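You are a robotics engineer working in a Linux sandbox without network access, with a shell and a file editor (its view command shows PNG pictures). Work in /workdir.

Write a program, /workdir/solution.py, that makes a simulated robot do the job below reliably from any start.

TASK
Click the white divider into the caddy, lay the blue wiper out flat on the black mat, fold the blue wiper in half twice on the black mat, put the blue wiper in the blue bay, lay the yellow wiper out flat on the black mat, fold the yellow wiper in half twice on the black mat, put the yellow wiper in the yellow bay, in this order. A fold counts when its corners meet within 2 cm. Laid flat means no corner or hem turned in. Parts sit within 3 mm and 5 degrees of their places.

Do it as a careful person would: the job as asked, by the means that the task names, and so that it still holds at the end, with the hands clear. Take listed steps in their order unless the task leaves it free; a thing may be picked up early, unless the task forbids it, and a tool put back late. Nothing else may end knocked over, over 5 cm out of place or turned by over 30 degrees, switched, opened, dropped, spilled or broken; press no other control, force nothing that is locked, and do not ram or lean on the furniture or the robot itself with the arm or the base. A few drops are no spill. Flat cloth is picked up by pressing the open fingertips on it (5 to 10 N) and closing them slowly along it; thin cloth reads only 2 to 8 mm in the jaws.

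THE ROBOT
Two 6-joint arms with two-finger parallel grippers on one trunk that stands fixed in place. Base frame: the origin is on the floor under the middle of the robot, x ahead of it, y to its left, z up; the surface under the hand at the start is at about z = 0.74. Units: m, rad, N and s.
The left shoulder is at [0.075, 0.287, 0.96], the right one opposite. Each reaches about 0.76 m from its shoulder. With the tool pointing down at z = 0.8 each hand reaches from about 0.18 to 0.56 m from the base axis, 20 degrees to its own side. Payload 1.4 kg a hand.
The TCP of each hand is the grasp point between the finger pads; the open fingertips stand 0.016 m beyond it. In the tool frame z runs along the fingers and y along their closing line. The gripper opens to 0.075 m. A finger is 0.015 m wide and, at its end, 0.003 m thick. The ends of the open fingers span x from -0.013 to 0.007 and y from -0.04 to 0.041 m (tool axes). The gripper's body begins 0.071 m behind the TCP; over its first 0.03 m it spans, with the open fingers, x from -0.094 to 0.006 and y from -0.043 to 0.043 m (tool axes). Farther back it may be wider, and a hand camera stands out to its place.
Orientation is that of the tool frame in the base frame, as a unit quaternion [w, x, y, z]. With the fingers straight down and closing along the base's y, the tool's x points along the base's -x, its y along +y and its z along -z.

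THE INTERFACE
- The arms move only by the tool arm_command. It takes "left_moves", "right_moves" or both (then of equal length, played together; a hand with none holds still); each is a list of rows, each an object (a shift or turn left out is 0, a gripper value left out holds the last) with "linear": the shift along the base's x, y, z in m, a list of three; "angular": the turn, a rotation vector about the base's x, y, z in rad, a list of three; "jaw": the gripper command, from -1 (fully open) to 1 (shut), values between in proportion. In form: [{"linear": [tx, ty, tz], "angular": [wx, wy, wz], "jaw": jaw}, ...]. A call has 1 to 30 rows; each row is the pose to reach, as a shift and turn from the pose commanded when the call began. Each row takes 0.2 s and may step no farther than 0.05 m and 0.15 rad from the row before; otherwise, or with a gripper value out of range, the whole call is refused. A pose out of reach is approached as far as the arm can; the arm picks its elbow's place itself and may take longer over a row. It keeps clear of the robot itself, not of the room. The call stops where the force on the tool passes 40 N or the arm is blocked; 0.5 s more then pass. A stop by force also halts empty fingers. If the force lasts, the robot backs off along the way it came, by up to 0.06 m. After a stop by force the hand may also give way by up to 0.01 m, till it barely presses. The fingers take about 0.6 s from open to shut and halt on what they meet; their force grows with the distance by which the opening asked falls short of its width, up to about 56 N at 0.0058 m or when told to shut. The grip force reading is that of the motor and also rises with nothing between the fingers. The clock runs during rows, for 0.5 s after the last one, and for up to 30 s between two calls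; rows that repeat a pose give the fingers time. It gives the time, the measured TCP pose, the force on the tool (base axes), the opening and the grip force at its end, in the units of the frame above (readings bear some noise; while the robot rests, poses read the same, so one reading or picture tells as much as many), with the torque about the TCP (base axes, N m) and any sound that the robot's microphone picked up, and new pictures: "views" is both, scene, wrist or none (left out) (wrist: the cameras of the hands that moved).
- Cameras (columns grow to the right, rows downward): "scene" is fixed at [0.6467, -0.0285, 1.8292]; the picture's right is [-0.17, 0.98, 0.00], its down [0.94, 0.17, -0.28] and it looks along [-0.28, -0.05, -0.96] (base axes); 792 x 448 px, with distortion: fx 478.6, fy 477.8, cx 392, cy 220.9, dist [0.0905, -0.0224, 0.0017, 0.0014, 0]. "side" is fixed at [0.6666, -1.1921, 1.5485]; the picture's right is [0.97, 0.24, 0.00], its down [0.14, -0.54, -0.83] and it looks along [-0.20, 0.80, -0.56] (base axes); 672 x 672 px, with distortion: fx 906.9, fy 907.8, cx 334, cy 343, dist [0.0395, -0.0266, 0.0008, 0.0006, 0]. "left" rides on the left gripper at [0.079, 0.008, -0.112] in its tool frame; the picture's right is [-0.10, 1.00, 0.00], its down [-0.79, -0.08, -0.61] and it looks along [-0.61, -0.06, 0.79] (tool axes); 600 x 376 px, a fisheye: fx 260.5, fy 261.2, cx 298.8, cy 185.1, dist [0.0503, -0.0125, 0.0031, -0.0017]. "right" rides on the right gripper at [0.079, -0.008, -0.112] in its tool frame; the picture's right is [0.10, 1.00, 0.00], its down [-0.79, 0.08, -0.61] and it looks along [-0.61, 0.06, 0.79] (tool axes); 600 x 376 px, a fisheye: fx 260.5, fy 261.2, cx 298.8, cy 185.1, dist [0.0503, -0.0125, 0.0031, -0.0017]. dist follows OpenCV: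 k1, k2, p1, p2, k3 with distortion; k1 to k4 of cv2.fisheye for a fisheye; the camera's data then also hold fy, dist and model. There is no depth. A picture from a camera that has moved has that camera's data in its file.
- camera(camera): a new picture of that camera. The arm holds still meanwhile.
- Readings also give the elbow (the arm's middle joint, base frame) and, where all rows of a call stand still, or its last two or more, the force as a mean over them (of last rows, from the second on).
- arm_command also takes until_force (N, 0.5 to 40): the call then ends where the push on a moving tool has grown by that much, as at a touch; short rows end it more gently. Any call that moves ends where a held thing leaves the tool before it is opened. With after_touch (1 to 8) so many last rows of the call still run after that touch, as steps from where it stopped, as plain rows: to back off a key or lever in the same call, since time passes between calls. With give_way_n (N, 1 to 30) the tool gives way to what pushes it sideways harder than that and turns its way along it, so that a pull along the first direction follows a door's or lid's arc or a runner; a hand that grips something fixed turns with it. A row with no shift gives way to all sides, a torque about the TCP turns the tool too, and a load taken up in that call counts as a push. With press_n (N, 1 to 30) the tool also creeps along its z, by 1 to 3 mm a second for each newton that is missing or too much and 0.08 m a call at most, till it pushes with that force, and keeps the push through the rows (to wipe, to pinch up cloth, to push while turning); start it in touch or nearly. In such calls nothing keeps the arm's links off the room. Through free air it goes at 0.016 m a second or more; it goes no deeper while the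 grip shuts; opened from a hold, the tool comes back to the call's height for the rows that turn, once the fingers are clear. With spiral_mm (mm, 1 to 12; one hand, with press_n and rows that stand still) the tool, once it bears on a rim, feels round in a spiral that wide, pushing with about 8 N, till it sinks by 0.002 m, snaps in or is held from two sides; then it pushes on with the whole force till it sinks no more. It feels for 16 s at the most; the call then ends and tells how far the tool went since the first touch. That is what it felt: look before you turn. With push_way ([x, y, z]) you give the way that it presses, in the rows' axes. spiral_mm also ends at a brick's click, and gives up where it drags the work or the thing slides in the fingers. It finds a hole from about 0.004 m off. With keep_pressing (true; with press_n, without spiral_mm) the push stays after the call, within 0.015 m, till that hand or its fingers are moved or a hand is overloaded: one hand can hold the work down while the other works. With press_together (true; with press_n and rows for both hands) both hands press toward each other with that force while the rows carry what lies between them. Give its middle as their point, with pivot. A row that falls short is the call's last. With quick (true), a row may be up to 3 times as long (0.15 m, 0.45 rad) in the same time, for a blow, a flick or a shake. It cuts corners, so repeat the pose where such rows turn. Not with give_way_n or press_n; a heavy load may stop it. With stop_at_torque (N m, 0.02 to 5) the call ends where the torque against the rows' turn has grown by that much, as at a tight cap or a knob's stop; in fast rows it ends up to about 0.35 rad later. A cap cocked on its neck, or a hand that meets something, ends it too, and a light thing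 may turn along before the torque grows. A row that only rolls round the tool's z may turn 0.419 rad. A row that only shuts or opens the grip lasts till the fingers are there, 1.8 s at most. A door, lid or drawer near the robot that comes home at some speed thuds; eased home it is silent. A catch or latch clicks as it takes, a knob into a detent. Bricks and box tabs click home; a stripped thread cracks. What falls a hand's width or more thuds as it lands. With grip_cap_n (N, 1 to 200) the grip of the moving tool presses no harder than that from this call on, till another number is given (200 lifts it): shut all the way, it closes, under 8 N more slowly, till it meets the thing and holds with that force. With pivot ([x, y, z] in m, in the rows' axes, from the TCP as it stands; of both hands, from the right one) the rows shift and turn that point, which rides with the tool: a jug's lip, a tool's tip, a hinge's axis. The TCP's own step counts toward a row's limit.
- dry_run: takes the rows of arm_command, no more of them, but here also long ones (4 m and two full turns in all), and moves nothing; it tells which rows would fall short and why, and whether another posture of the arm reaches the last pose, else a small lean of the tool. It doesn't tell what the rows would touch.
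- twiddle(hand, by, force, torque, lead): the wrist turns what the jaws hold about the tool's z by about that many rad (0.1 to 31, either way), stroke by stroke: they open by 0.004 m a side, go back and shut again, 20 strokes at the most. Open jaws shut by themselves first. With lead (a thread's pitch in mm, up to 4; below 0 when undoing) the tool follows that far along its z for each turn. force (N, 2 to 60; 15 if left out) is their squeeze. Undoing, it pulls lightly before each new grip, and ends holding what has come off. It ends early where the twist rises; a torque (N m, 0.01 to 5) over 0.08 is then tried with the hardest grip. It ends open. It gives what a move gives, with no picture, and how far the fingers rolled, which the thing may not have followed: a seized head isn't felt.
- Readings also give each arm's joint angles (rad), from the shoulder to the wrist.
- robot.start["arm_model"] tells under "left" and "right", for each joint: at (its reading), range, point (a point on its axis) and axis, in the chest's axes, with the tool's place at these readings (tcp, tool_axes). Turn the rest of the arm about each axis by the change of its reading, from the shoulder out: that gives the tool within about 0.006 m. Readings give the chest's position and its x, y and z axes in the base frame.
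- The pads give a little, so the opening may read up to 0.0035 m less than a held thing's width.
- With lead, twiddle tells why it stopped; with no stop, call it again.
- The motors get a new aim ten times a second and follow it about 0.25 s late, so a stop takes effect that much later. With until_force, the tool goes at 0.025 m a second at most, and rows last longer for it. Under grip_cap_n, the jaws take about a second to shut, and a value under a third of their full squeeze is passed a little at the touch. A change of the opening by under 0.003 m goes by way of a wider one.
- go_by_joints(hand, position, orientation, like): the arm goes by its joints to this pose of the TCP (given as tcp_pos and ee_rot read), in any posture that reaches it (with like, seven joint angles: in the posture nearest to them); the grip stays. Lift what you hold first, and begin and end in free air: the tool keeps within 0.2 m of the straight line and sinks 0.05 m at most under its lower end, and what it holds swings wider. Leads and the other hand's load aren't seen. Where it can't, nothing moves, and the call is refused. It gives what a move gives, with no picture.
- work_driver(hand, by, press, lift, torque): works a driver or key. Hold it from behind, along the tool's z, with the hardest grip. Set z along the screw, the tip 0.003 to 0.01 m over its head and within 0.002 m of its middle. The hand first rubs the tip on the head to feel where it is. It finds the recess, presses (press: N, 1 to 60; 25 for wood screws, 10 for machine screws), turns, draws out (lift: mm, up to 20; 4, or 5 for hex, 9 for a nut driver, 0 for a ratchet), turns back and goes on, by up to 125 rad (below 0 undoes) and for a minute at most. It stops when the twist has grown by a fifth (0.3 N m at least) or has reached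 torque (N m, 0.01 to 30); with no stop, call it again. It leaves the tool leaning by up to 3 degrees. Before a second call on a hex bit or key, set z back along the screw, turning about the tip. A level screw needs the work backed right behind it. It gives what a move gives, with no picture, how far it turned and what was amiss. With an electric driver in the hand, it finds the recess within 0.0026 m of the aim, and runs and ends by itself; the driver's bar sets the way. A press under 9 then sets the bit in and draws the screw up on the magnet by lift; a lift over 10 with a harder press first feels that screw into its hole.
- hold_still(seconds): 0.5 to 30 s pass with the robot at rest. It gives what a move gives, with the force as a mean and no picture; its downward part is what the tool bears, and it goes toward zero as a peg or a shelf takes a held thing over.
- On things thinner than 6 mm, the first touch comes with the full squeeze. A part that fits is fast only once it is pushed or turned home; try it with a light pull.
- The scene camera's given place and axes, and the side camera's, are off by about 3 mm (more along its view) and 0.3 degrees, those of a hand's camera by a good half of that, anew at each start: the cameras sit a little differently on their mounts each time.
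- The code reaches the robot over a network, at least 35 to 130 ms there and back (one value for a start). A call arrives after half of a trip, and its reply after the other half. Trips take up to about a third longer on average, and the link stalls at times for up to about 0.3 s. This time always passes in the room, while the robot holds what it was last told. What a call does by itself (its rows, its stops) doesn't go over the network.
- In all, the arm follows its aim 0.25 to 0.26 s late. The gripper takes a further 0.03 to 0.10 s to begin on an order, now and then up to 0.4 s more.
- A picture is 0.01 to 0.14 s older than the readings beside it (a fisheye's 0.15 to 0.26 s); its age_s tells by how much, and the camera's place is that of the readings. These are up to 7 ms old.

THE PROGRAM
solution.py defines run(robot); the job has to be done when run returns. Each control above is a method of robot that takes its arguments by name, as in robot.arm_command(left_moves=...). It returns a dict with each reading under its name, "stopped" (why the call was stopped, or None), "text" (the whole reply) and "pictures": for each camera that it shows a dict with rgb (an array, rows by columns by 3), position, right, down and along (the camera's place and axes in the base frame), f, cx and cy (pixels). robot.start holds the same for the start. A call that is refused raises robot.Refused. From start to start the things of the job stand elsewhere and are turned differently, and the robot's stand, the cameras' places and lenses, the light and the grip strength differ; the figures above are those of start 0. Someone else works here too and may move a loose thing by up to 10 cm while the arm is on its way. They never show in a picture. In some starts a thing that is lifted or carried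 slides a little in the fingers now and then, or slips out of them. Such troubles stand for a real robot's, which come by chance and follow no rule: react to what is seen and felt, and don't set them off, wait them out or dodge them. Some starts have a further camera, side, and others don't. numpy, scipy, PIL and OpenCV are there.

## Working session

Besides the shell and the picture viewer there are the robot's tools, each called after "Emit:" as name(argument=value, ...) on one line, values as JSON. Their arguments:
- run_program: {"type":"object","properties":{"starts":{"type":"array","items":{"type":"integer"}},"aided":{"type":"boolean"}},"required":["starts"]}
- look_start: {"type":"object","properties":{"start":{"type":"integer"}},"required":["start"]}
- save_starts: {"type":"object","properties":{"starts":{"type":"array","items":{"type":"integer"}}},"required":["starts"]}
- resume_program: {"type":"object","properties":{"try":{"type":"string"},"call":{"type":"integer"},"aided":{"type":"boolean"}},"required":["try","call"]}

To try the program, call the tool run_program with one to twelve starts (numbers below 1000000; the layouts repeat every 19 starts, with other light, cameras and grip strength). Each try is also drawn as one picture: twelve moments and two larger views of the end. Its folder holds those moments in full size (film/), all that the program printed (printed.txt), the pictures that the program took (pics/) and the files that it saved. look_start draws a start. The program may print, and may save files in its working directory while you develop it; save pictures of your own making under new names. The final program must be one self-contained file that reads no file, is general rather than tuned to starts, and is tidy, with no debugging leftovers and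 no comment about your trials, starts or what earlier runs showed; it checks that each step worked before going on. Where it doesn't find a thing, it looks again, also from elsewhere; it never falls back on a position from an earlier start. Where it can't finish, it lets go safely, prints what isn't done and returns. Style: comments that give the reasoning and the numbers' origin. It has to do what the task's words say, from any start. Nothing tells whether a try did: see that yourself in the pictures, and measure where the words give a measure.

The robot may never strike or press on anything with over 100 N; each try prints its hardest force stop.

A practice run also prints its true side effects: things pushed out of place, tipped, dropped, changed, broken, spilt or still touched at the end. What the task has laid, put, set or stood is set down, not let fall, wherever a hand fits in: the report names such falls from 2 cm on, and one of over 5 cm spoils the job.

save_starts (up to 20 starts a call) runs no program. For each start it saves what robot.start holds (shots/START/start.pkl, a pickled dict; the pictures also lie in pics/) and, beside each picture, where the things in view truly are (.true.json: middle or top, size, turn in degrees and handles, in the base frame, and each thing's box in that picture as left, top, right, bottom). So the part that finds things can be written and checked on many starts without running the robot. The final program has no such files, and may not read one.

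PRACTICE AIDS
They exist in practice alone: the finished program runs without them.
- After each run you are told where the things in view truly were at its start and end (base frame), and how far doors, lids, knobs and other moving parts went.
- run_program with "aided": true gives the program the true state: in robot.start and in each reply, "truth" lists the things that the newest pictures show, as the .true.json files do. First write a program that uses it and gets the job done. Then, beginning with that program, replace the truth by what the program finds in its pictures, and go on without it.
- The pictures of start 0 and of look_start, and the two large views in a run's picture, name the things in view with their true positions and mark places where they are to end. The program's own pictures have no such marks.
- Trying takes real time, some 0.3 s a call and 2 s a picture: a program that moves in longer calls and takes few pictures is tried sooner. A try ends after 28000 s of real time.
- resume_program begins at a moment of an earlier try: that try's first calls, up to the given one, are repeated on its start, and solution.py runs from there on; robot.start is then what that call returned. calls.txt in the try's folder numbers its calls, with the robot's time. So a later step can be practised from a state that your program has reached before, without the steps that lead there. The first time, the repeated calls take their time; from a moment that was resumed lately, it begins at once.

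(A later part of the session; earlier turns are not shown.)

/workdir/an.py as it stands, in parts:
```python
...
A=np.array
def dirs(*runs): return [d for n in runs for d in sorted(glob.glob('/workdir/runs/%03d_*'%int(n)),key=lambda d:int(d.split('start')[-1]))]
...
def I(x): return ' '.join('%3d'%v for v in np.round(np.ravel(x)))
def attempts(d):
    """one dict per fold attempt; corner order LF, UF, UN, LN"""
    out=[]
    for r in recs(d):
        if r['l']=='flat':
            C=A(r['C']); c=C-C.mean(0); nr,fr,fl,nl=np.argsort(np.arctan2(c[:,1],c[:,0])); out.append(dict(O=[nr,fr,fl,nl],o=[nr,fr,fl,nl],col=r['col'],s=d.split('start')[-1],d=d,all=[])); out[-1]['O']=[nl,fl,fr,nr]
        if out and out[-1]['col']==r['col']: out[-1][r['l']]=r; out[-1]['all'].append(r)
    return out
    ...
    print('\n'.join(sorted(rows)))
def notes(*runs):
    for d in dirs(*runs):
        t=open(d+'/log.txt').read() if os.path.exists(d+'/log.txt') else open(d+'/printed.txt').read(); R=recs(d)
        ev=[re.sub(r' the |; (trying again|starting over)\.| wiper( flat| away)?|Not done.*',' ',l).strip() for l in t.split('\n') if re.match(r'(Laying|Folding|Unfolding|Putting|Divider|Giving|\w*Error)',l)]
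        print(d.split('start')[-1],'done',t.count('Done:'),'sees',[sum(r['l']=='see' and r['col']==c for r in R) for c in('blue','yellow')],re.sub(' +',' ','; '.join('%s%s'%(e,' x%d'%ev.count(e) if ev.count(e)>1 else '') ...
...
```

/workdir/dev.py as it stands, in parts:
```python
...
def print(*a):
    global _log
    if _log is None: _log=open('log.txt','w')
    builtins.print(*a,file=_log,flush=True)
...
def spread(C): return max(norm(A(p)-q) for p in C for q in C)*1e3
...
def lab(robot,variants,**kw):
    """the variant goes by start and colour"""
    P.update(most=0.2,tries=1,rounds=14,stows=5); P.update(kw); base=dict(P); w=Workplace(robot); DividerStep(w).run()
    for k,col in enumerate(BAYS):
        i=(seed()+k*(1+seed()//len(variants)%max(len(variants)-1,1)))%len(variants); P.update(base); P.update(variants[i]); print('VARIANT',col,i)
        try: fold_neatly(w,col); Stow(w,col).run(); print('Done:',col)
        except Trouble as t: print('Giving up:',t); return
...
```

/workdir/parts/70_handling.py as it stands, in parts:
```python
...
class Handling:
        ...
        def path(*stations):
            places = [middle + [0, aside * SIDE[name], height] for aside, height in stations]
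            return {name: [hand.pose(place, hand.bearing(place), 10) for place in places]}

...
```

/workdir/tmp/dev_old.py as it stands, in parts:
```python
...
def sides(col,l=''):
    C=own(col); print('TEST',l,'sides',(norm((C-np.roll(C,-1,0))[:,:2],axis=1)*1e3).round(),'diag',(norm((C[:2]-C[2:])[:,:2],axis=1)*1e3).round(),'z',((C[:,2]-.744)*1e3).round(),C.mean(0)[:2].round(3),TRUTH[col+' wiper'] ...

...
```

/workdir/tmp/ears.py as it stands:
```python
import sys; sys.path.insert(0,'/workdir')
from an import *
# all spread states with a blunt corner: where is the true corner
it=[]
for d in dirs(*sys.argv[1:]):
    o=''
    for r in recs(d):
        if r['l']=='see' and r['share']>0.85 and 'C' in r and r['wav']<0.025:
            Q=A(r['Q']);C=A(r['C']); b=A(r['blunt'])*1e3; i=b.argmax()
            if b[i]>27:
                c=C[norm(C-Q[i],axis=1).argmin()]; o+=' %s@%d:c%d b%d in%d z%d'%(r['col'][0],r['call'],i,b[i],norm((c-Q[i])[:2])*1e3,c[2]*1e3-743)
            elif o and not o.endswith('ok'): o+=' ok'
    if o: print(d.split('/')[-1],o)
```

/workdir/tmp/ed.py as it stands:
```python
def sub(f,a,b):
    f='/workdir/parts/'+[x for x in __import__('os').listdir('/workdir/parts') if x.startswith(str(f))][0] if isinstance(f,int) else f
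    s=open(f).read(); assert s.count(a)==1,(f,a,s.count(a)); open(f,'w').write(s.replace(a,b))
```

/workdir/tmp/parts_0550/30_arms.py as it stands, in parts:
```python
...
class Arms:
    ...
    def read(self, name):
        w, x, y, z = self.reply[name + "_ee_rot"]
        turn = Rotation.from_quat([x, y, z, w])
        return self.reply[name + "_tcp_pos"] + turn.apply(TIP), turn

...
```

View /workdir/tmp/a.png

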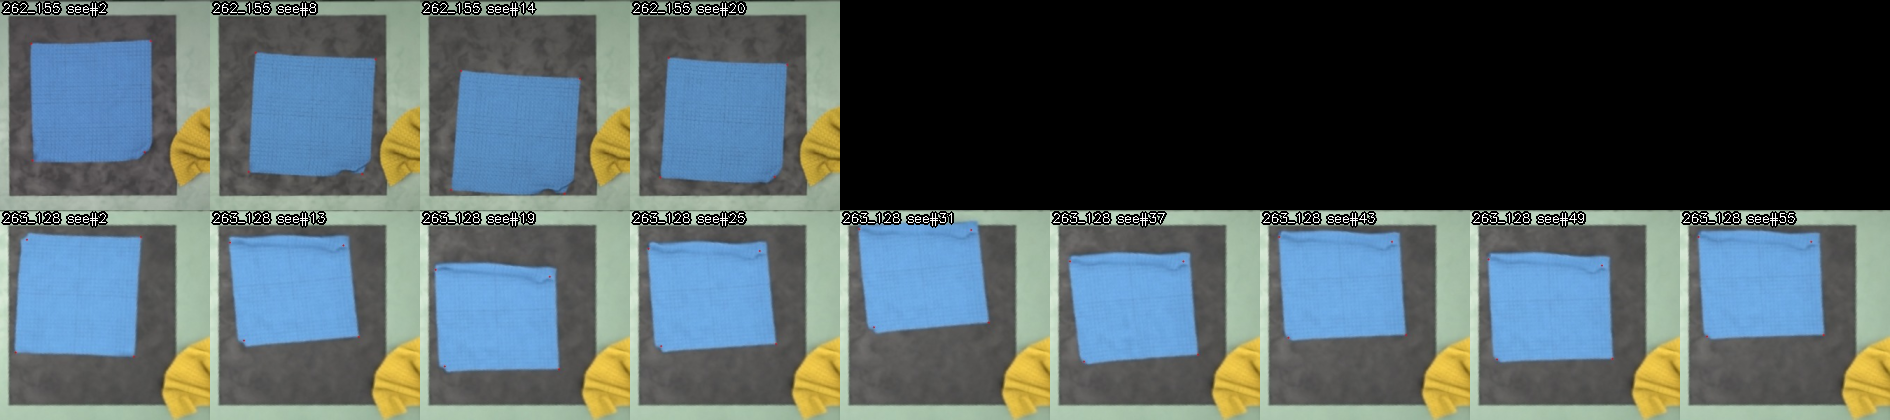

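```bash
cd /workdir/tmp && cat > e1.py <<'E'
from ed import sub
sub(75,"0.025) + 0.002 * self.passes\n","0.025) + 0.002 * self.passes ** 2\n")
sub(75,"""        if self.retouches > 2 + (not blunt):
            self.spread(overturn=blunt)""","""        if self.retouches > 4 or (self.unrolled and quad.sides.min() < WIPER_SIDE - 0.026):
            self.spread()""")
E
python3 e1.py && cd .. && cat > solution.py <<'E'
import sys; sys.path.insert(0,'/workdir')
from dev import *
@guard
def run(robot):
    lab(robot,[dict(shear=0.001,follow=0.75),dict(shear=0.008,follow=0.95),dict(shear=0.008,follow=0.75,hold=0.005,pinch=0.034),dict(shear=0.001,follow=0.75,sforce=5,pinch=0.034,roll=0,tilt2=15)])
E
```

```text
(no output)
```

Emit:
run_program(starts=[160,161,162,163,164,165,166,167,168,169,170,171], aided=true)

```text
start 160: the program ran to its end; ended at 678 s after 217 calls; force stops 0; side effects: none; picture: runs/264_start160/film.png
truly, at the start (base frame, m): white divider middle [0.345, -0.264, 0.771], turned 7.0 degrees; blue wiper middle [0.308, 0.305, 0.761], its own corners [[0.249, 0.395, 0.741], [0.286, 0.303, 0.741], [0.305, 0.217, 0.741], [0.375, 0.382, 0.743]], 28% lying open; black mat top [0.47, -0.04, 0.743], turned -90.0 degrees; blue bay top [0.356, -0.41, 0.744], turned -90.0 degrees; yellow wiper middle [0.604, 0.276, 0.757], its own corners [[0.594, 0.358, 0.741], [0.662, 0.286, 0.741], [0.656, 0.169, 0.743], [0.496, 0.314, 0.741]], 33% lying open; yellow bay top [0.544, -0.41, 0.744], turned -90.0 degrees; wiper caddy middle [0.45, -0.41, 0.758], turned -90.0 degrees
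truly, at the end (base frame, m): white divider middle [0.45, -0.41, 0.775], turned -90.0 degrees; blue wiper middle [0.357, -0.408, 0.749], its own corners [[0.425, -0.332, 0.745], [0.419, -0.361, 0.752], [0.412, -0.341, 0.76], [0.42, -0.336, 0.748]], 25% lying open; black mat top [0.47, -0.04, 0.743], turned -90.0 degrees; blue bay top [0.356, -0.41, 0.744], turned -90.0 degrees; yellow wiper middle [0.541, -0.418, 0.749], its own corners [[0.601, -0.337, 0.746], [0.6, -0.339, 0.748], [0.595, -0.335, 0.75], [0.598, -0.36, 0.75]], 26% lying open; yellow bay top [0.544, -0.41, 0.744], turned -90.0 degrees; wiper caddy middle [0.45, -0.41, 0.758], turned -90.0 degrees

start 161: the program ran to its end; ended at 662 s after 208 calls; force stops 0; side effects: none; picture: runs/264_start161/film.png
truly, at the start (base frame, m): white divider middle [0.377, -0.279, 0.771], turned -4.0 degrees; blue wiper middle [0.295, 0.271, 0.76], its own corners [[0.241, 0.359, 0.741], [0.261, 0.258, 0.741], [0.294, 0.175, 0.741], [0.361, 0.342, 0.743]], 31% lying open; black mat top [0.42, -0.04, 0.743], turned -90.0 degrees; blue bay top [0.306, -0.41, 0.744], turned -90.0 degrees; yellow wiper middle [0.573, 0.25, 0.757], its own corners [[0.564, 0.323, 0.741], [0.629, 0.239, 0.741], [0.614, 0.137, 0.744], [0.459, 0.299, 0.741]], 35% lying open; yellow bay top [0.494, -0.41, 0.744], turned -90.0 degrees; wiper caddy middle [0.4, -0.41, 0.758], turned -90.0 degrees
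truly, at the end (base frame, m): white divider middle [0.4, -0.41, 0.775], turned -90.0 degrees; blue wiper middle [0.314, -0.397, 0.749], its own corners [[0.379, -0.321, 0.755], [0.383, -0.35, 0.753], [0.369, -0.334, 0.76], [0.378, -0.321, 0.76]], 26% lying open; black mat top [0.42, -0.04, 0.743], turned -90.0 degrees; blue bay top [0.306, -0.41, 0.744], turned -90.0 degrees; yellow wiper middle [0.492, -0.41, 0.749], its own corners [[0.533, -0.322, 0.756], [0.532, -0.329, 0.758], [0.559, -0.35, 0.753], [0.529, -0.321, 0.754]], 27% lying open; yellow bay top [0.494, -0.41, 0.744], turned -90.0 degrees; wiper caddy middle [0.4, -0.41, 0.758], turned -90.0 degrees; folded blue t-shirt middle [0.402, 0.851, 0.769], turned -89.0 degrees; folded blue t-shirt middle [0.41, 0.842, 0.749], turned -91.0 degrees

start 162: the program ran to its end; ended at 672 s after 211 calls; force stops 0; side effects: none; picture: runs/264_start162/film.png
truly, at the start (base frame, m): white divider middle [0.292, -0.375, 0.771], turned -179.0 degrees; blue wiper middle [0.279, 0.178, 0.761], its own corners [[0.22, 0.261, 0.741], [0.244, 0.174, 0.741], [0.274, 0.081, 0.741], [0.348, 0.257, 0.743]], 31% lying open; black mat top [0.42, -0.14, 0.743], turned -90.0 degrees; blue bay top [0.306, -0.51, 0.744], turned -90.0 degrees; yellow wiper middle [0.552, 0.156, 0.757], its own corners [[0.547, 0.228, 0.741], [0.605, 0.148, 0.741], [0.592, 0.043, 0.744], [0.429, 0.215, 0.741]], 36% lying open; yellow bay top [0.494, -0.51, 0.744], turned -90.0 degrees; wiper caddy middle [0.4, -0.51, 0.758], turned -90.0 degrees
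truly, at the end (base frame, m): white divider middle [0.4, -0.51, 0.775], turned 90.0 degrees; blue wiper middle [0.31, -0.515, 0.748], its own corners [[0.373, -0.436, 0.745], [0.375, -0.457, 0.75], [0.376, -0.458, 0.748], [0.37, -0.441, 0.755]], 26% lying open; black mat top [0.42, -0.14, 0.743], turned -90.0 degrees; blue bay top [0.306, -0.51, 0.744], turned -90.0 degrees; yellow wiper middle [0.499, -0.501, 0.749], its own corners [[0.566, -0.427, 0.757], [0.562, -0.44, 0.751], [0.565, -0.444, 0.751], [0.566, -0.426, 0.745]], 25% lying open; yellow bay top [0.494, -0.51, 0.744], turned -90.0 degrees; wiper caddy middle [0.4, -0.51, 0.758], turned -90.0 degrees; folded blue t-shirt middle [0.402, 0.751, 0.769], turned -89.0 degrees; folded blue t-shirt middle [0.41, 0.742, 0.749], turned -91.0 degrees

start 163: the program ran to its end; ended at 681 s after 217 calls; force stops 0; side effects: none; picture: runs/264_start163/film.png
truly, at the start (base frame, m): white divider middle [0.37, -0.22, 0.771], turned 0.0 degrees; blue wiper middle [0.295, 0.321, 0.76], its own corners [[0.241, 0.409, 0.741], [0.261, 0.308, 0.741], [0.294, 0.225, 0.741], [0.361, 0.392, 0.743]], 31% lying open; black mat top [0.42, 0.01, 0.743], turned -90.0 degrees; blue bay top [0.306, -0.36, 0.744], turned -90.0 degrees; yellow wiper middle [0.557, 0.359, 0.758], its own corners [[0.553, 0.424, 0.742], [0.609, 0.351, 0.741], [0.625, 0.281, 0.741], [0.429, 0.354, 0.741]], 32% lying open; yellow bay top [0.494, -0.36, 0.744], turned -90.0 degrees; wiper caddy middle [0.4, -0.36, 0.758], turned -90.0 degrees
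truly, at the end (base frame, m): white divider middle [0.4, -0.36, 0.775], turned -90.0 degrees; blue wiper middle [0.322, -0.361, 0.749], its own corners [[0.397, -0.296, 0.748], [0.389, -0.308, 0.755], [0.379, -0.289, 0.755], [0.397, -0.298, 0.751]], 26% lying open; black mat top [0.42, 0.01, 0.743], turned -90.0 degrees; blue bay top [0.306, -0.36, 0.744], turned -90.0 degrees; yellow wiper middle [0.512, -0.357, 0.75], its own corners [[0.58, -0.287, 0.76], [0.571, -0.311, 0.753], [0.584, -0.287, 0.745], [0.58, -0.297, 0.747]], 25% lying open; yellow bay top [0.494, -0.36, 0.744], turned -90.0 degrees; wiper caddy middle [0.4, -0.36, 0.758], turned -90.0 degrees

start 164: the program ran to its end; ended at 502 s after 160 calls; force stops 0; side effects: none; picture: runs/264_start164/film.png
truly, at the start (base frame, m): white divider middle [0.416, -0.331, 0.771], turned -1.0 degrees; blue wiper middle [0.315, 0.232, 0.76], its own corners [[0.25, 0.313, 0.741], [0.281, 0.217, 0.741], [0.328, 0.131, 0.741], [0.38, 0.312, 0.743]], 30% lying open; black mat top [0.47, -0.09, 0.743], turned -90.0 degrees; blue bay top [0.356, -0.46, 0.744], turned -90.0 degrees; yellow wiper middle [0.609, 0.187, 0.757], its own corners [[0.594, 0.265, 0.741], [0.663, 0.197, 0.741], [0.684, 0.088, 0.747], [0.467, 0.2, 0.741]], 38% lying open; yellow bay top [0.544, -0.46, 0.744], turned -90.0 degrees; wiper caddy middle [0.45, -0.46, 0.758], turned -90.0 degrees
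truly, at the end (base frame, m): white divider middle [0.45, -0.46, 0.775], turned -90.0 degrees; blue wiper middle [0.353, -0.445, 0.748], its own corners [[0.421, -0.371, 0.749], [0.42, -0.399, 0.752], [0.411, -0.373, 0.76], [0.418, -0.372, 0.75]], 28% lying open; black mat top [0.47, -0.09, 0.743], turned -90.0 degrees; blue bay top [0.356, -0.46, 0.744], turned -90.0 degrees; yellow wiper middle [0.541, -0.46, 0.748], its own corners [[0.608, -0.388, 0.745], [0.608, -0.391, 0.749], [0.6, -0.382, 0.75], [0.61, -0.405, 0.748]], 27% lying open; yellow bay top [0.544, -0.46, 0.744], turned -90.0 degrees; wiper caddy middle [0.45, -0.46, 0.758], turned -90.0 degrees; folded blue t-shirt middle [0.452, 0.801, 0.769], turned -89.0 degrees; folded blue t-shirt middle [0.46, 0.792, 0.749], turned -91.0 degrees

start 165: the program ran to its end; ended at 607 s after 193 calls; force stops 0; side effects: none; picture: runs/264_start165/film.png
truly, at the start (base frame, m): white divider middle [0.445, -0.379, 0.771], turned -2.0 degrees; blue wiper middle [0.338, 0.187, 0.762], its own corners [[0.276, 0.274, 0.741], [0.312, 0.191, 0.741], [0.335, 0.076, 0.744], [0.413, 0.261, 0.743]], 30% lying open; black mat top [0.47, -0.14, 0.743], turned -90.0 degrees; blue bay top [0.356, -0.51, 0.744], turned -90.0 degrees; yellow wiper middle [0.592, 0.119, 0.759], its own corners [[0.548, 0.188, 0.741], [0.638, 0.135, 0.741], [0.677, 0.041, 0.744], [0.482, 0.132, 0.741]], 33% lying open; yellow bay top [0.544, -0.51, 0.744], turned -90.0 degrees; wiper caddy middle [0.45, -0.51, 0.758], turned -90.0 degrees
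truly, at the end (base frame, m): white divider middle [0.45, -0.51, 0.775], turned -90.0 degrees; blue wiper middle [0.375, -0.505, 0.749], its own corners [[0.447, -0.441, 0.75], [0.445, -0.488, 0.771], [0.447, -0.472, 0.771], [0.444, -0.441, 0.753]], 27% lying open; black mat top [0.47, -0.14, 0.743], turned -90.0 degrees; blue bay top [0.356, -0.51, 0.744], turned -90.0 degrees; yellow wiper middle [0.537, -0.5, 0.748], its own corners [[0.601, -0.421, 0.757], [0.6, -0.421, 0.76], [0.595, -0.431, 0.753], [0.581, -0.445, 0.758]], 27% lying open; yellow bay top [0.544, -0.51, 0.744], turned -90.0 degrees; wiper caddy middle [0.45, -0.51, 0.758], turned -90.0 degrees; folded blue t-shirt middle [0.452, 0.751, 0.769], turned -89.0 degrees; folded blue t-shirt middle [0.46, 0.742, 0.749], turned -91.0 degrees

start 166: the program ran to its end; ended at 472 s after 149 calls; force stops 0; side effects: none; picture: runs/264_start166/film.png
truly, at the start (base frame, m): white divider middle [0.412, -0.226, 0.771], turned 3.0 degrees; blue wiper middle [0.345, 0.321, 0.76], its own corners [[0.291, 0.409, 0.741], [0.311, 0.308, 0.741], [0.344, 0.225, 0.741], [0.411, 0.392, 0.743]], 31% lying open; black mat top [0.47, 0.01, 0.743], turned -90.0 degrees; blue bay top [0.356, -0.36, 0.744], turned -90.0 degrees; yellow wiper middle [0.646, 0.305, 0.756], its own corners [[0.602, 0.373, 0.741], [0.701, 0.328, 0.741], [0.721, 0.206, 0.741], [0.52, 0.295, 0.741]], 36% lying open; yellow bay top [0.544, -0.36, 0.744], turned -90.0 degrees; wiper caddy middle [0.45, -0.36, 0.758], turned -90.0 degrees
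truly, at the end (base frame, m): white divider middle [0.45, -0.36, 0.775], turned -90.0 degrees; blue wiper middle [0.366, -0.063, 0.749], its own corners [[0.42, 0.017, 0.744], [0.44, -0.047, 0.744], [0.426, 0.008, 0.757], [0.433, 0.006, 0.744]], 28% lying open; black mat top [0.47, 0.01, 0.743], turned -90.0 degrees; blue bay top [0.356, -0.36, 0.744], turned -90.0 degrees; yellow wiper middle [0.646, 0.305, 0.756], its own corners [[0.602, 0.373, 0.741], [0.701, 0.328, 0.741], [0.721, 0.206, 0.741], [0.52, 0.295, 0.741]], 36% lying open; yellow bay top [0.544, -0.36, 0.744], turned -90.0 degrees; wiper caddy middle [0.45, -0.36, 0.758], turned -90.0 degrees

start 167: the program ran to its end; ended at 699 s after 219 calls; force stops 0; side effects: none; picture: runs/264_start167/film.png
truly, at the start (base frame, m): white divider middle [0.467, -0.18, 0.771], turned 1.0 degrees; blue wiper middle [0.324, 0.369, 0.762], its own corners [[0.258, 0.447, 0.741], [0.296, 0.369, 0.741], [0.311, 0.278, 0.741], [0.401, 0.44, 0.743]], 28% lying open; black mat top [0.47, 0.06, 0.743], turned -90.0 degrees; blue bay top [0.356, -0.31, 0.744], turned -90.0 degrees; yellow wiper middle [0.583, 0.338, 0.759], its own corners [[0.56, 0.401, 0.741], [0.643, 0.337, 0.741], [0.662, 0.262, 0.744], [0.449, 0.335, 0.741]], 33% lying open; yellow bay top [0.544, -0.31, 0.744], turned -90.0 degrees; wiper caddy middle [0.45, -0.31, 0.758], turned -90.0 degrees
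truly, at the end (base frame, m): white divider middle [0.45, -0.31, 0.775], turned -90.0 degrees; blue wiper middle [0.351, -0.312, 0.749], its own corners [[0.409, -0.224, 0.745], [0.412, -0.253, 0.748], [0.39, -0.227, 0.754], [0.41, -0.239, 0.749]], 26% lying open; black mat top [0.47, 0.06, 0.743], turned -90.0 degrees; blue bay top [0.356, -0.31, 0.744], turned -90.0 degrees; yellow wiper middle [0.54, -0.304, 0.748], its own corners [[0.603, -0.227, 0.745], [0.603, -0.231, 0.747], [0.587, -0.221, 0.762], [0.605, -0.243, 0.751]], 27% lying open; yellow bay top [0.544, -0.31, 0.744], turned -90.0 degrees; wiper caddy middle [0.45, -0.31, 0.758], turned -90.0 degrees

start 168: the program ran to its end; ended at 674 s after 214 calls; force stops 0; side effects: none; picture: runs/264_start168/film.png
truly, at the start (base frame, m): white divider middle [0.431, -0.219, 0.771], turned 173.0 degrees; blue wiper middle [0.395, 0.321, 0.76], its own corners [[0.341, 0.409, 0.741], [0.361, 0.308, 0.741], [0.394, 0.225, 0.741], [0.461, 0.392, 0.743]], 31% lying open; black mat top [0.52, 0.01, 0.743], turned -90.0 degrees; blue bay top [0.406, -0.36, 0.744], turned -90.0 degrees; yellow wiper middle [0.65, 0.353, 0.756], its own corners [[0.616, 0.405, 0.741], [0.701, 0.343, 0.741], [0.724, 0.242, 0.741], [0.527, 0.358, 0.741]], 36% lying open; yellow bay top [0.594, -0.36, 0.744], turned -90.0 degrees; wiper caddy middle [0.5, -0.36, 0.758], turned -90.0 degrees
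truly, at the end (base frame, m): white divider middle [0.5, -0.36, 0.775], turned 90.0 degrees; blue wiper middle [0.425, -0.354, 0.749], its own corners [[0.497, -0.286, 0.75], [0.492, -0.304, 0.757], [0.486, -0.287, 0.76], [0.497, -0.289, 0.751]], 25% lying open; black mat top [0.52, 0.01, 0.743], turned -90.0 degrees; blue bay top [0.406, -0.36, 0.744], turned -90.0 degrees; yellow wiper middle [0.575, -0.355, 0.749], its own corners [[0.626, -0.272, 0.745], [0.624, -0.276, 0.757], [0.625, -0.273, 0.76], [0.618, -0.319, 0.75]], 26% lying open; yellow bay top [0.594, -0.36, 0.744], turned -90.0 degrees

start 169: the program ran to its end; ended at 710 s after 223 calls; force stops 0; side effects: none; picture: runs/264_start169/film.png
truly, at the start (base frame, m): white divider middle [0.452, -0.275, 0.771], turned -2.0 degrees; blue wiper middle [0.337, 0.274, 0.761], its own corners [[0.282, 0.363, 0.744], [0.301, 0.276, 0.741], [0.338, 0.164, 0.741], [0.394, 0.344, 0.741]], 28% lying open; black mat top [0.47, -0.04, 0.743], turned -90.0 degrees; blue bay top [0.356, -0.41, 0.744], turned -90.0 degrees; yellow wiper middle [0.576, 0.238, 0.759], its own corners [[0.556, 0.306, 0.741], [0.645, 0.237, 0.741], [0.648, 0.158, 0.747], [0.471, 0.238, 0.743]], 32% lying open; yellow bay top [0.544, -0.41, 0.744], turned -90.0 degrees; wiper caddy middle [0.45, -0.41, 0.758], turned -90.0 degrees
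truly, at the end (base frame, m): white divider middle [0.45, -0.41, 0.775], turned -90.0 degrees; blue wiper middle [0.356, -0.405, 0.749], its own corners [[0.422, -0.332, 0.745], [0.427, -0.35, 0.756], [0.421, -0.34, 0.756], [0.422, -0.336, 0.748]], 25% lying open; black mat top [0.47, -0.04, 0.743], turned -90.0 degrees; blue bay top [0.356, -0.41, 0.744], turned -90.0 degrees; yellow wiper middle [0.48, -0.017, 0.748], its own corners [[0.526, 0.068, 0.744], [0.526, 0.072, 0.745], [0.53, 0.066, 0.761], [0.535, 0.046, 0.756]], 27% lying open; yellow bay top [0.544, -0.41, 0.744], turned -90.0 degrees; wiper caddy middle [0.45, -0.41, 0.758], turned -90.0 degrees

start 170: the program ran to its end; ended at 678 s after 217 calls; force stops 0; side effects: none; picture: runs/264_start170/film.png
truly, at the start (base frame, m): white divider middle [0.493, -0.229, 0.771], turned 6.0 degrees; blue wiper middle [0.366, 0.348, 0.76], its own corners [[0.303, 0.423, 0.741], [0.339, 0.343, 0.741], [0.39, 0.238, 0.741], [0.406, 0.426, 0.742]], 29% lying open; black mat top [0.52, 0.01, 0.743], turned -90.0 degrees; blue bay top [0.406, -0.36, 0.744], turned -90.0 degrees; yellow wiper middle [0.626, 0.246, 0.76], its own corners [[0.622, 0.319, 0.741], [0.69, 0.246, 0.743], [0.684, 0.135, 0.746], [0.54, 0.278, 0.741]], 32% lying open; yellow bay top [0.594, -0.36, 0.744], turned -90.0 degrees; wiper caddy middle [0.5, -0.36, 0.758], turned -90.0 degrees
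truly, at the end (base frame, m): white divider middle [0.5, -0.36, 0.775], turned -90.0 degrees; blue wiper middle [0.4, -0.363, 0.749], its own corners [[0.459, -0.283, 0.746], [0.462, -0.3, 0.749], [0.441, -0.285, 0.763], [0.456, -0.29, 0.758]], 26% lying open; black mat top [0.52, 0.01, 0.743], turned -90.0 degrees; blue bay top [0.406, -0.36, 0.744], turned -90.0 degrees; yellow wiper middle [0.58, -0.363, 0.749], its own corners [[0.639, -0.285, 0.745], [0.633, -0.29, 0.758], [0.621, -0.281, 0.759], [0.652, -0.302, 0.753]], 27% lying open; yellow bay top [0.594, -0.36, 0.744], turned -90.0 degrees

start 171: the program ran to its end; ended at 485 s after 145 calls; force stops 0; side effects: none; picture: runs/264_start171/film.png
truly, at the start (base frame, m): white divider middle [0.473, -0.329, 0.771], turned -3.0 degrees; blue wiper middle [0.311, 0.233, 0.759], its own corners [[0.251, 0.325, 0.741], [0.273, 0.221, 0.741], [0.31, 0.146, 0.741], [0.39, 0.306, 0.743]], 31% lying open; black mat top [0.47, -0.09, 0.743], turned -90.0 degrees; blue bay top [0.356, -0.46, 0.744], turned -90.0 degrees; yellow wiper middle [0.608, 0.206, 0.757], its own corners [[0.574, 0.253, 0.741], [0.655, 0.202, 0.741], [0.692, 0.13, 0.741], [0.486, 0.208, 0.741]], 33% lying open; yellow bay top [0.544, -0.46, 0.744], turned -90.0 degrees; wiper caddy middle [0.45, -0.46, 0.758], turned -90.0 degrees
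truly, at the end (base frame, m): white divider middle [0.45, -0.46, 0.775], turned -90.0 degrees; blue wiper middle [0.416, -0.109, 0.745], its own corners [[0.553, -0.255, 0.744], [0.545, 0.005, 0.763], [0.283, 0.037, 0.75], [0.281, -0.23, 0.75]], 97% lying open; black mat top [0.47, -0.09, 0.743], turned -90.0 degrees; blue bay top [0.356, -0.46, 0.744], turned -90.0 degrees; yellow wiper middle [0.608, 0.206, 0.757], its own corners [[0.574, 0.253, 0.741], [0.655, 0.202, 0.741], [0.692, 0.13, 0.741], [0.486, 0.208, 0.741]], 33% lying open; yellow bay top [0.544, -0.46, 0.744], turned -90.0 degrees; wiper caddy middle [0.45, -0.46, 0.758], turned -90.0 degrees
```

```bash
cd /workdir && python3 an.py cone+notes+flats 264 && python3 tmp/ears.py 264 | cut -c1-300 && python3 an.py show 264 all fold2 190
```

```text
06:14:21
start shear | fold1 top-bottom x,y(along swing): lying, held | end P1 P2 P3 rel P4: x (y) (z) = spread flat top | stowed
0 160b@56  -5 r| -4  -7,  3   0|  0 -15  -3 ( -7   5  -3) ( 11  18   2) =24 19 22 @72| 23  30
0 162y@174  8 r|  2   1,  6   6|  2   0   2 ( -5  -6   2) ( 11   9  11) =12  8 23 @191| 11  19
0 164b@51  -4 r|  1  -8,  3   1|  1  -5  -1 (-13  -4  -4) (  8   9   2) =15 13 16 @67| 17  29
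0 165y@158 -4 r| -1   1,  9   1| -3  -1  -1 (-13  -1   1) ( 15   5   3) =20 14 16 @174| 20  31
0 168b@56  -1 r| -4  -3, -5  -2| -2 -12  -2 (-11   4  -2) ( 12  14   2) =19 18 22 @73| 19  20
1 161b@94   7 r|  1  -2,  2   4|  6 -10   1 (-15  -2  -1) ( 11  16   0) =21 21 17 @110| 20  30
1 163y@183 -3 r|  3 -12,  1   2|  7  -2   0 (-15   2  -8) ( 15  13   1) =22 19 21 @199| 22  28
1 165b@86   1 r|  3  -5,  3   0| 15  17   4 (-24 -18  -3) ( 14  12   0) =32 28 20 @103| 33  52
1 168y@180-24 r| -5  -8, 28 -27|-16   1  -1 (-32   6   1) (  5  12   9) =42 42 21 @196| 42  48
1 169b@64   1 r|  1  -4, -1   1|  3  -6   0 (-10   2  -2) ( 11   9   2) =15 15 17 @81| 13  22
2 160y@169  0 r|  0  -3,  2   1|  5  -3  -1 ( -7   5  -1) (  4   4   2) =14 14 26 @186| 15  18  25
2 162b@68   6 r| -2   1,  3   6|  0  -2  -2 ( -9  -6   2) (  5   4   9) =12 11 21 @85| 22
2 166b@91  -1 r| 14 -12,  9 -16| 19  12  15 (-58  -8 -12) (  1  13   0) =61 61 25 @108| 65  67  86  67
2 167y@162  0 r|  1  -8,  0  -3|  5  -7  -1 (-12  12  -5) (  2   2   2) =27 27 25 @179| 26  32  31  32
2 169y@152  2 r|  1   4,  7   2|  2   4   0 ( -7  -1   5) ( 16  15   1) =19 12 27 @169| 23  26  28  31
2 170b@71  -2 r| -5 -15, -6  -2|  1 -17  -2 ( -7  11  -3) (  6  14   7) =27 25 24 @88| 27  29
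3 161y@172  4 r| 12  -2, -2  -1| 23  13  10 (-14  -4  -1) ( 10   9   4) =29 27 33 @189| 33  42
3 163b@64  -1 r|  0  -3, -1   0| -4 -21   0 ( -7  13  -1) (  9  10   2) =27 26 21 @81| 26  21
3 164y@123 -4 r|  2  -7,  3  -2|  0 -13   0 (  1  20  -3) (  3   2   2) =26 26 25 @140| 24  25
3 167b@80  -3 r| -1  -7, -3  -6|  1 -17  -1 (-14  14  -6) (  3   7   4) =34 33 24 @97| 35  35
3 170y@181 -3 r| -5  -7,  2   3|  4 -19  -3 (  1  22   3) (  7   8   6) =31 31 23 @198| 30  38
160 done 2 sees [6, 12] Laying yellow : it is not in fingers
161 done 2 sees [8, 6] Divider: it has slid in fingers; Laying blue : it is not in fingers
162 done 2 sees [7, 11] Laying blue : it is not in fingers; Laying yellow : it is not in fingers
163 done 2 sees [7, 12] 
164 done 2 sees [5, 5] 
165 done 2 sees [9, 5] Laying blue : it is not in fingers
166 done 0 sees [10, 0] Giving up: it is not inside its bay
167 done 1 sees [7, 7] Divider: it has slid in fingers; Giving up: it is not inside its bay
168 done 2 sees [6, 14] 
169 done 1 sees [7, 8] Giving up: it is not inside its bay
170 done 2 sees [8, 10] 
171 done 0 sees [14, 0] Giving up: it does not lie flat
160: (26)T(39)H(k11 b22 w6 s-12)30(k6 b24 w4 s-7)21(k1 b22 w4 s-5)20(k0 b24 w3 s0) // (31)T!(29)T(52)S(52)H(k35 b19 w23 s-30)21(k19 b22 w10 s-14)30(k21 b20 w13 s-11)30(k21 b23 w13 s-11)21(k16 b21 w10 s-6)21(k4 b18 w3 s-2)20(k1 b17 w2 s2)20(k1 b17 w2 s4) // 
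161: (30)T!(29)T(42)H(k8 b26 w7 s-11)30(k3 b22 w4 s-8)21(k1 b20 w3 s-8)20(k4 b18 w3 s13)31(k1 b18 w3 s7) // (33)T(67)H(k25 b17 w28 s13)H(k7 b16 w4 s0)30(k3 b17 w3 s0)21(k3 b18 w3 s2) // 
162: (30)T(46)H!(47)H(k7 b21 w3 s-5)30(k1 b22 w3 s-4)21(k0 b20 w3 s-5)20(k2 b22 w3 s9) // (34)T(67)H!(70)H(69)S(65)H(k16 b21 w9 s12)21(k6 b22 w5 s7)30(k1 b26 w5 s3)21(k0 b26 w5 s5)30(k1 b28 w5 s6)31(k-1 b26 w5 s0) // 
163: (30)T(42)H(k13 b22 w10 s-14)30(k1 b22 w4 s-11)21(k-1 b20 w3 s-8)20(k-2 b22 w2 s-4)20(k-1 b22 w2 s-3) // (30)T(59)H(60)S(57)H(k196 b19 w119 s-81)H(k16 b34 w9 s-2)30(k2 b30 w4 s-2)21(k5 b36 w4 s-3)30(k5 b32 w5 s-4)219(k2 b34 w4 s-2)30(k5 b30 w4 s-3)20(k3 b32 w3 s7) // 
164: (28)H(k8 b19 w3 s-11)30(k4 b20 w2 s-8)21(k2 b20 w2 s-5)20(k1 b22 w3 s-2) // (37)T(60)H(k13 b26 w7 s-1)21(k6 b18 w5 s-1)30(k2 b16 w2 s-1) // 
165: (28)H!(27)H(83)H(84)H(k13 b24 w9 s-4)30(k1 b24 w5 s-7)21(k3 b24 w4 s-4)20(k5 b22 w5 s14)31(k1 b22 w5 s9) // (31)T(63)H(k18 b30 w6 s1)21(k7 b22 w6 s2)30(k-1 b22 w3 s4) // 
166: (31)T(37)H(k34 b19 w25 s-12)H(k14 b21 w8 s0)21(k6 b22 w4 s-4)30(k1 b30 w3 s-1)21(k2 b26 w3 s-2)20(k2 b31 w3 s16)21(k7 b31 w3 s13)31(k5 b29 w3 s10) // 
167: (27)T(42)H(k7 b18 w7 s-8)30(k1 b17 w3 s-5)21(k0 b17 w4 s-5)20(k-1 b17 w2 s-3)20(k-1 b17 w3 s-1) // (33)T(51)H(k19 b20 w10 s2)21(k3 b22 w3 s-1)30(k0 b19 w4 s-1)20(k-2 b18 w2 s1)20(k0 b20 w3 s4) // 
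168: (30)T(41)H(k7 b22 w5 s-10)30(k1 b24 w4 s-7)21(k1 b21 w4 s-6)20(k2 b20 w3 s-2) // (35)T(53)H(k12 b48 w6 s2)21(k11 b50 w4 s2)30(k5 b48 w5 s-2)30(k4 b50 w3 s0)219(k6 b48 w4 s0)30(k3 b49 w3 s0)219(k5 b46 w5 s0)21(k6 b48 w4 s0)309(k5 b43 w5 s1)21(k6 b46 w4 s2)20(k8 b45 w5 s3)20(k7 b44 w4 s8) // 
169: (27)T(38)H(k10 b26 w6 s-5)30(k2 b22 w3 s-3)21(k1 b20 w3 s-3)20(k0 b19 w3 s3)20(k0 b20 w3 s3) // (30)T(76)S(76)H(k13 b22 w5 s5)30(k3 b19 w3 s3)21(k5 b19 w4 s1)20(k2 b19 w4 s3)20(k4 b19 w4 s5) // 
170: (28)T(42)H(k31 b34 w21 s-10)30(k16 b31 w15 s-10)21(k12 b33 w8 s-7)21(k8 b24 w9 s-10)20(k22 b18 w18 s-4)30(k3 b24 w4 s5) // (30)T(53)H(62)H(82)H(k14 b41 w6 s-8)30(k5 b45 w6 s-8)21(k3 b46 w4 s-6)30(k3 b48 w4 s-4)219(k2 b20 w2 s-3)20(k2 b19 w3 s-3) // 
171: (30)T(33)H(60)S(62)S(61)H(76)H(76)H(74)S(79)H(k13 b50 w9 s0)H(k14 b50 w11 s0)H(k12 b48 w8 s13)30(k10 b50 w5 s11)S(84)H
264_start162  y@167:c3 b27 in14 z11 ok
264_start163  y@146:c2 b34 in13 z1 y@152:c2 b30 in11 z1 y@158:c2 b36 in16 z1 y@164:c2 b32 in12 z1 y@170:c2 b34 in16 z1 y@176:c2 b30 in13 z1 y@182:c2 b32 in15 z1
264_start165  y@145:c0 b29 in9 z2 ok
264_start166  b@66:c0 b30 in19 z1 ok b@78:c0 b30 in19 z1 b@84:c0 b30 in18 z1 b@90:c0 b29 in16 z1
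264_start168  y@113:c2 b48 in21 z19 y@119:c2 b49 in21 z19 y@125:c2 b48 in21 z19 y@131:c2 b49 in21 z19 y@137:c2 b48 in21 z19 y@143:c2 b48 in21 z19 y@149:c0 b46 in34 z1 y@155:c0 b48 in35 z1 y@161:c0 b42 in33 z1 y@167:c0 b46 in33 z1 y@173:c0 b44 in33 z1 y@179:c0 b44 in34 z1
264_start170  b@40:c0 b34 in34 z1 b@46:c0 b31 in35 z1 b@52:c0 b32 in33 z1 ok y@150:c2 b40 in16 z25 y@156:c2 b44 in15 z25 y@162:c2 b46 in16 z26 y@168:c2 b48 in17 z26 ok
264_start171  b@101:c1 b50 in30 z18 b@113:c1 b50 in29 z18 b@123:c1 b47 in23 z20 b@129:c1 b50 in22 z20
06:14:21
```

View /workdir/tmp/a.png

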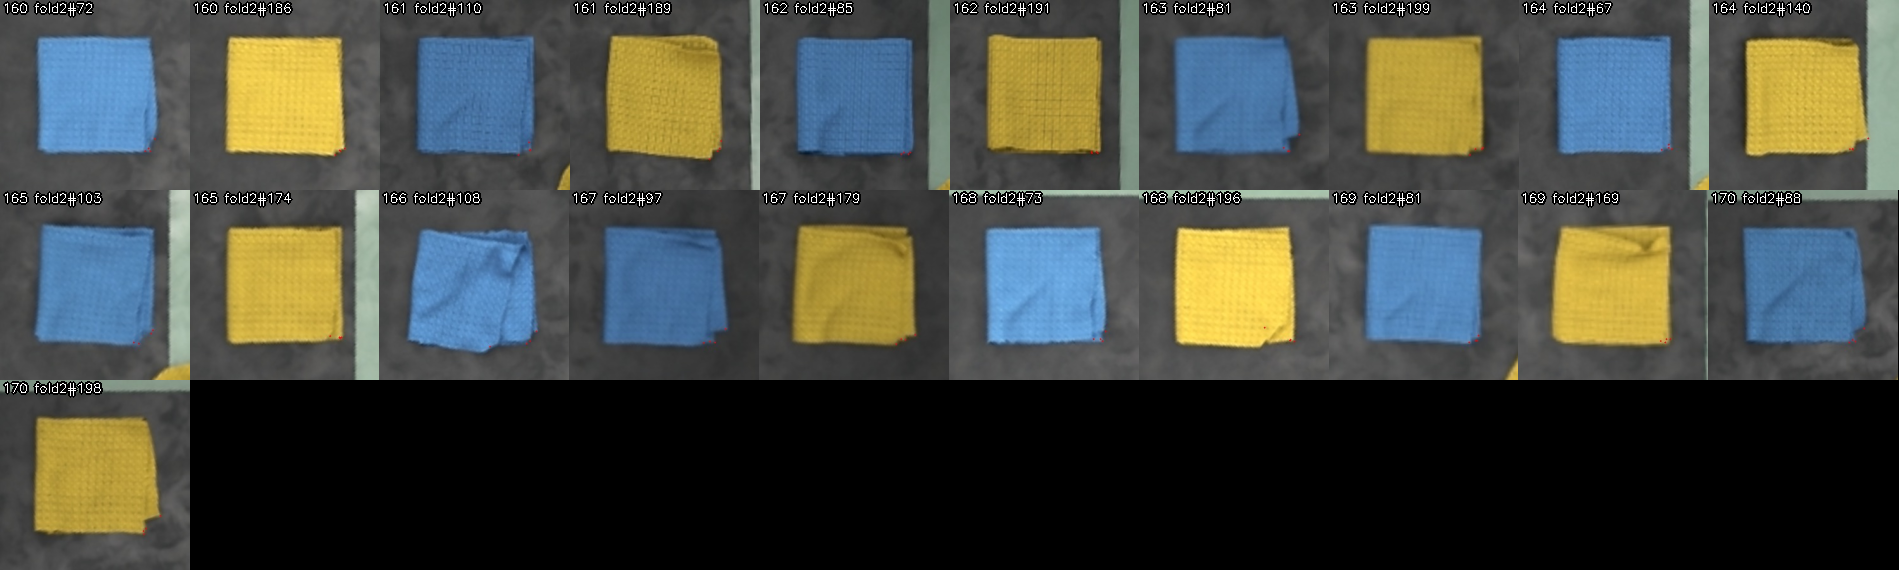

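```bash
cd /workdir && cat >> tmp/x.py <<'E'
E
python3 - <<'E'
s=open('an.py').read()
s=s.replace("def notes(","""def stows(*runs):
    print('change of P1,P2,P3 rel P4 in y: by line-up | scoop (P4 abs) | wall | in | released ; gap, pin travel')
    rows=[]
    for d in dirs(*runs):
        T=open(d+'/log.txt').read()
        for a in attempts(d):
            if 'fold2' not in a: continue
            R=a['all'][a['all'].index(a['fold2']):]; k=[i for i,r in enumerate(R) if r['l']=='scoop_r']
            if not k: continue
            V=re.search('VARIANT '+a['col']+' (.)',T); g=lambda r:A(r['C'])[a['o']][:,1]*1e3; f=lambda r:(g(r)-g(r)[3])[:3]; k=k[0]; S=[R[0]]+R[k-1:k+4]
            y=[float(re.search(r'^#%d .*\\| r \\[[^,]*, ([^,]*)'%(R[k]['call']-j),T,re.M)[1]) for j in range(1,4) if re.search(r'^#%d '%(R[k]['call']-j),T,re.M)]
            rows.append('%s%4s%s '%(V[1] if V else '',a['s'],a['col'][0])+' |'.join(I(f(q)-f(p)) for p,q in zip(S,S[1:]))+' ; P4 %d gap %.1f hand %d'%(g(R[k])[3]-g(R[k-1])[3],R[k]['gap'][1]*1e3,(y[0]-y[-1])*1e3)+' end '+I(f(S[-1]))+' =%d'%spread(S[-1]['C']))
    print('\\n'.join(sorted(rows)))
def notes(""")
open('an.py','w').write(s)
E
python3 an.py stows 264; python3 an.py show 264 all 'scoop_r' 190
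```

```text
06:14:41
change of P1,P2,P3 rel P4 in y: by line-up | scoop (P4 abs) | wall | in | released ; gap, pin travel
0 160b  -2  -3   0 |-12  -2  -1 | -3  -4   0 | -9  -6   0 |  4   1   0 ; P4 7 gap 2.5 hand 24 end -29  -9  -4 =30
0 162y   0   0   1 | -1   1   1 | -4  -3  -2 | -7  -6  -2 | -1   0  -1 ; P4 2 gap 7.2 hand 22 end -18 -14  -1 =19
0 164b  -2  -1  -1 | -8  -1   0 | -2   2   1 | -4   1   3 |  1   1   0 ; P4 10 gap 7.5 hand 23 end -28  -2  -1 =28
0 165y   0   0   0 | -4   0   0 | -6  -7   0 | -4  -3  -1 |  3   1   0 ; P4 4 gap 2.3 hand 23 end -24 -10   0 =31
0 168b  -2  -1   0 | -1   0   1 | -1   0   0 | -4  -5  -3 |  1   1   1 ; P4 1 gap 2.6 hand 21 end -18  -1  -3 =19
1 161b  -1   2   0 | -1   0   0 |-10  -9   2 | -3  -4  -1 |  1   0   0 ; P4 -2 gap 2.1 hand 31 end -29 -13   0 =30
1 163y   0   0   0 | -6   0   1 | -2   0  -1 | -2  -3  -2 |  1   1   0 ; P4 9 gap 2.7 hand 30 end -24   0 -10 =28
1 165b  -1   2   0 |-14 -15  -1 | -8  -4   0 |  1   4   4 | -1   0   0 ; P4 2 gap 3.0 hand 28 end -47 -31   0 =51
1 168y  -5  -2  -1 | -1   3   3 | -1  -2  -1 | -9  -7  -7 |  1   1   1 ; P4 10 gap 2.5 hand 31 end -47  -1  -4 =47
1 169b   0  -2  -1 |  1   2   1 |  3   2   1 |-13 -13  -4 |  1   1   1 ; P4 -3 gap 2.7 hand 31 end -18  -8  -4 =21
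2 160y   0  -1  -1 | -5  -1   0 | -1   0   0 |  0   0   0 |  0   0   0 ; P4 3 gap 5.9 hand 17 end -13   3  -2 =18
2 162b   0   0   0 |  1   0   0 | -5  -5  -3 | -9 -12  -4 |  1   1   0 ; P4 -7 gap 5.7 hand 17 end -21 -22  -5 =22
2 166b  -3  -2   0 | -2   0   1 |  0  -1  -1 |  0   0   0 |  0   0   0 ; P4 -1 gap 4.4 hand 19 end -63 -11 -12 =67
2 167y   1  -4   0 |-10  -1   0 | -3  -6   0 |  0   0   0 |  0   0   0 ; P4 -1 gap 6.1 hand 16 end -24   1  -5 =31
2 169y  -3   0   0 | -8   0   0 |  0   0  -1 |  0   0   0 |  0   0   0 ; P4 14 gap 4.7 hand 15 end -18  -1   4 =25
2 170b  -6  -5  -2 |  1   1   0 |  0  -2   0 | -4  -6  -2 | -1  -1   0 ; P4 1 gap 4.6 hand 20 end -17  -2  -7 =29
3 161y  -8  -2   0 | -1   1   0 |  2   2   2 | -8  -5  -2 |  0   0   0 ; P4 10 gap 2.7 hand 24 end -29  -8  -1 =41
3 163b   0   1  -1 | -3  -1   0 |  0  -1   0 | -2  -5   0 |  0   0   0 ; P4 5 gap 3.0 hand 25 end -12   7  -2 =21
3 164y  -3  -5   0 | -2  -2   0 | -2   1   0 |-11  -9   0 |  0   1   0 ; P4 10 gap 3.3 hand 25 end -17   6  -3 =25
3 167b  -2  -1  -1 |  0   1   1 |  0  -2  -1 |-16 -16  -8 |  3   1   0 ; P4 5 gap 8.4 hand 25 end -29  -3 -15 =34
3 170y   1 -11  -2 |  0   0   0 | -7   4  -1 |-12 -11  -6 |  0   0   1 ; P4 -1 gap 3.8 hand 23 end -17   4  -5 =37
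06:14:41
```

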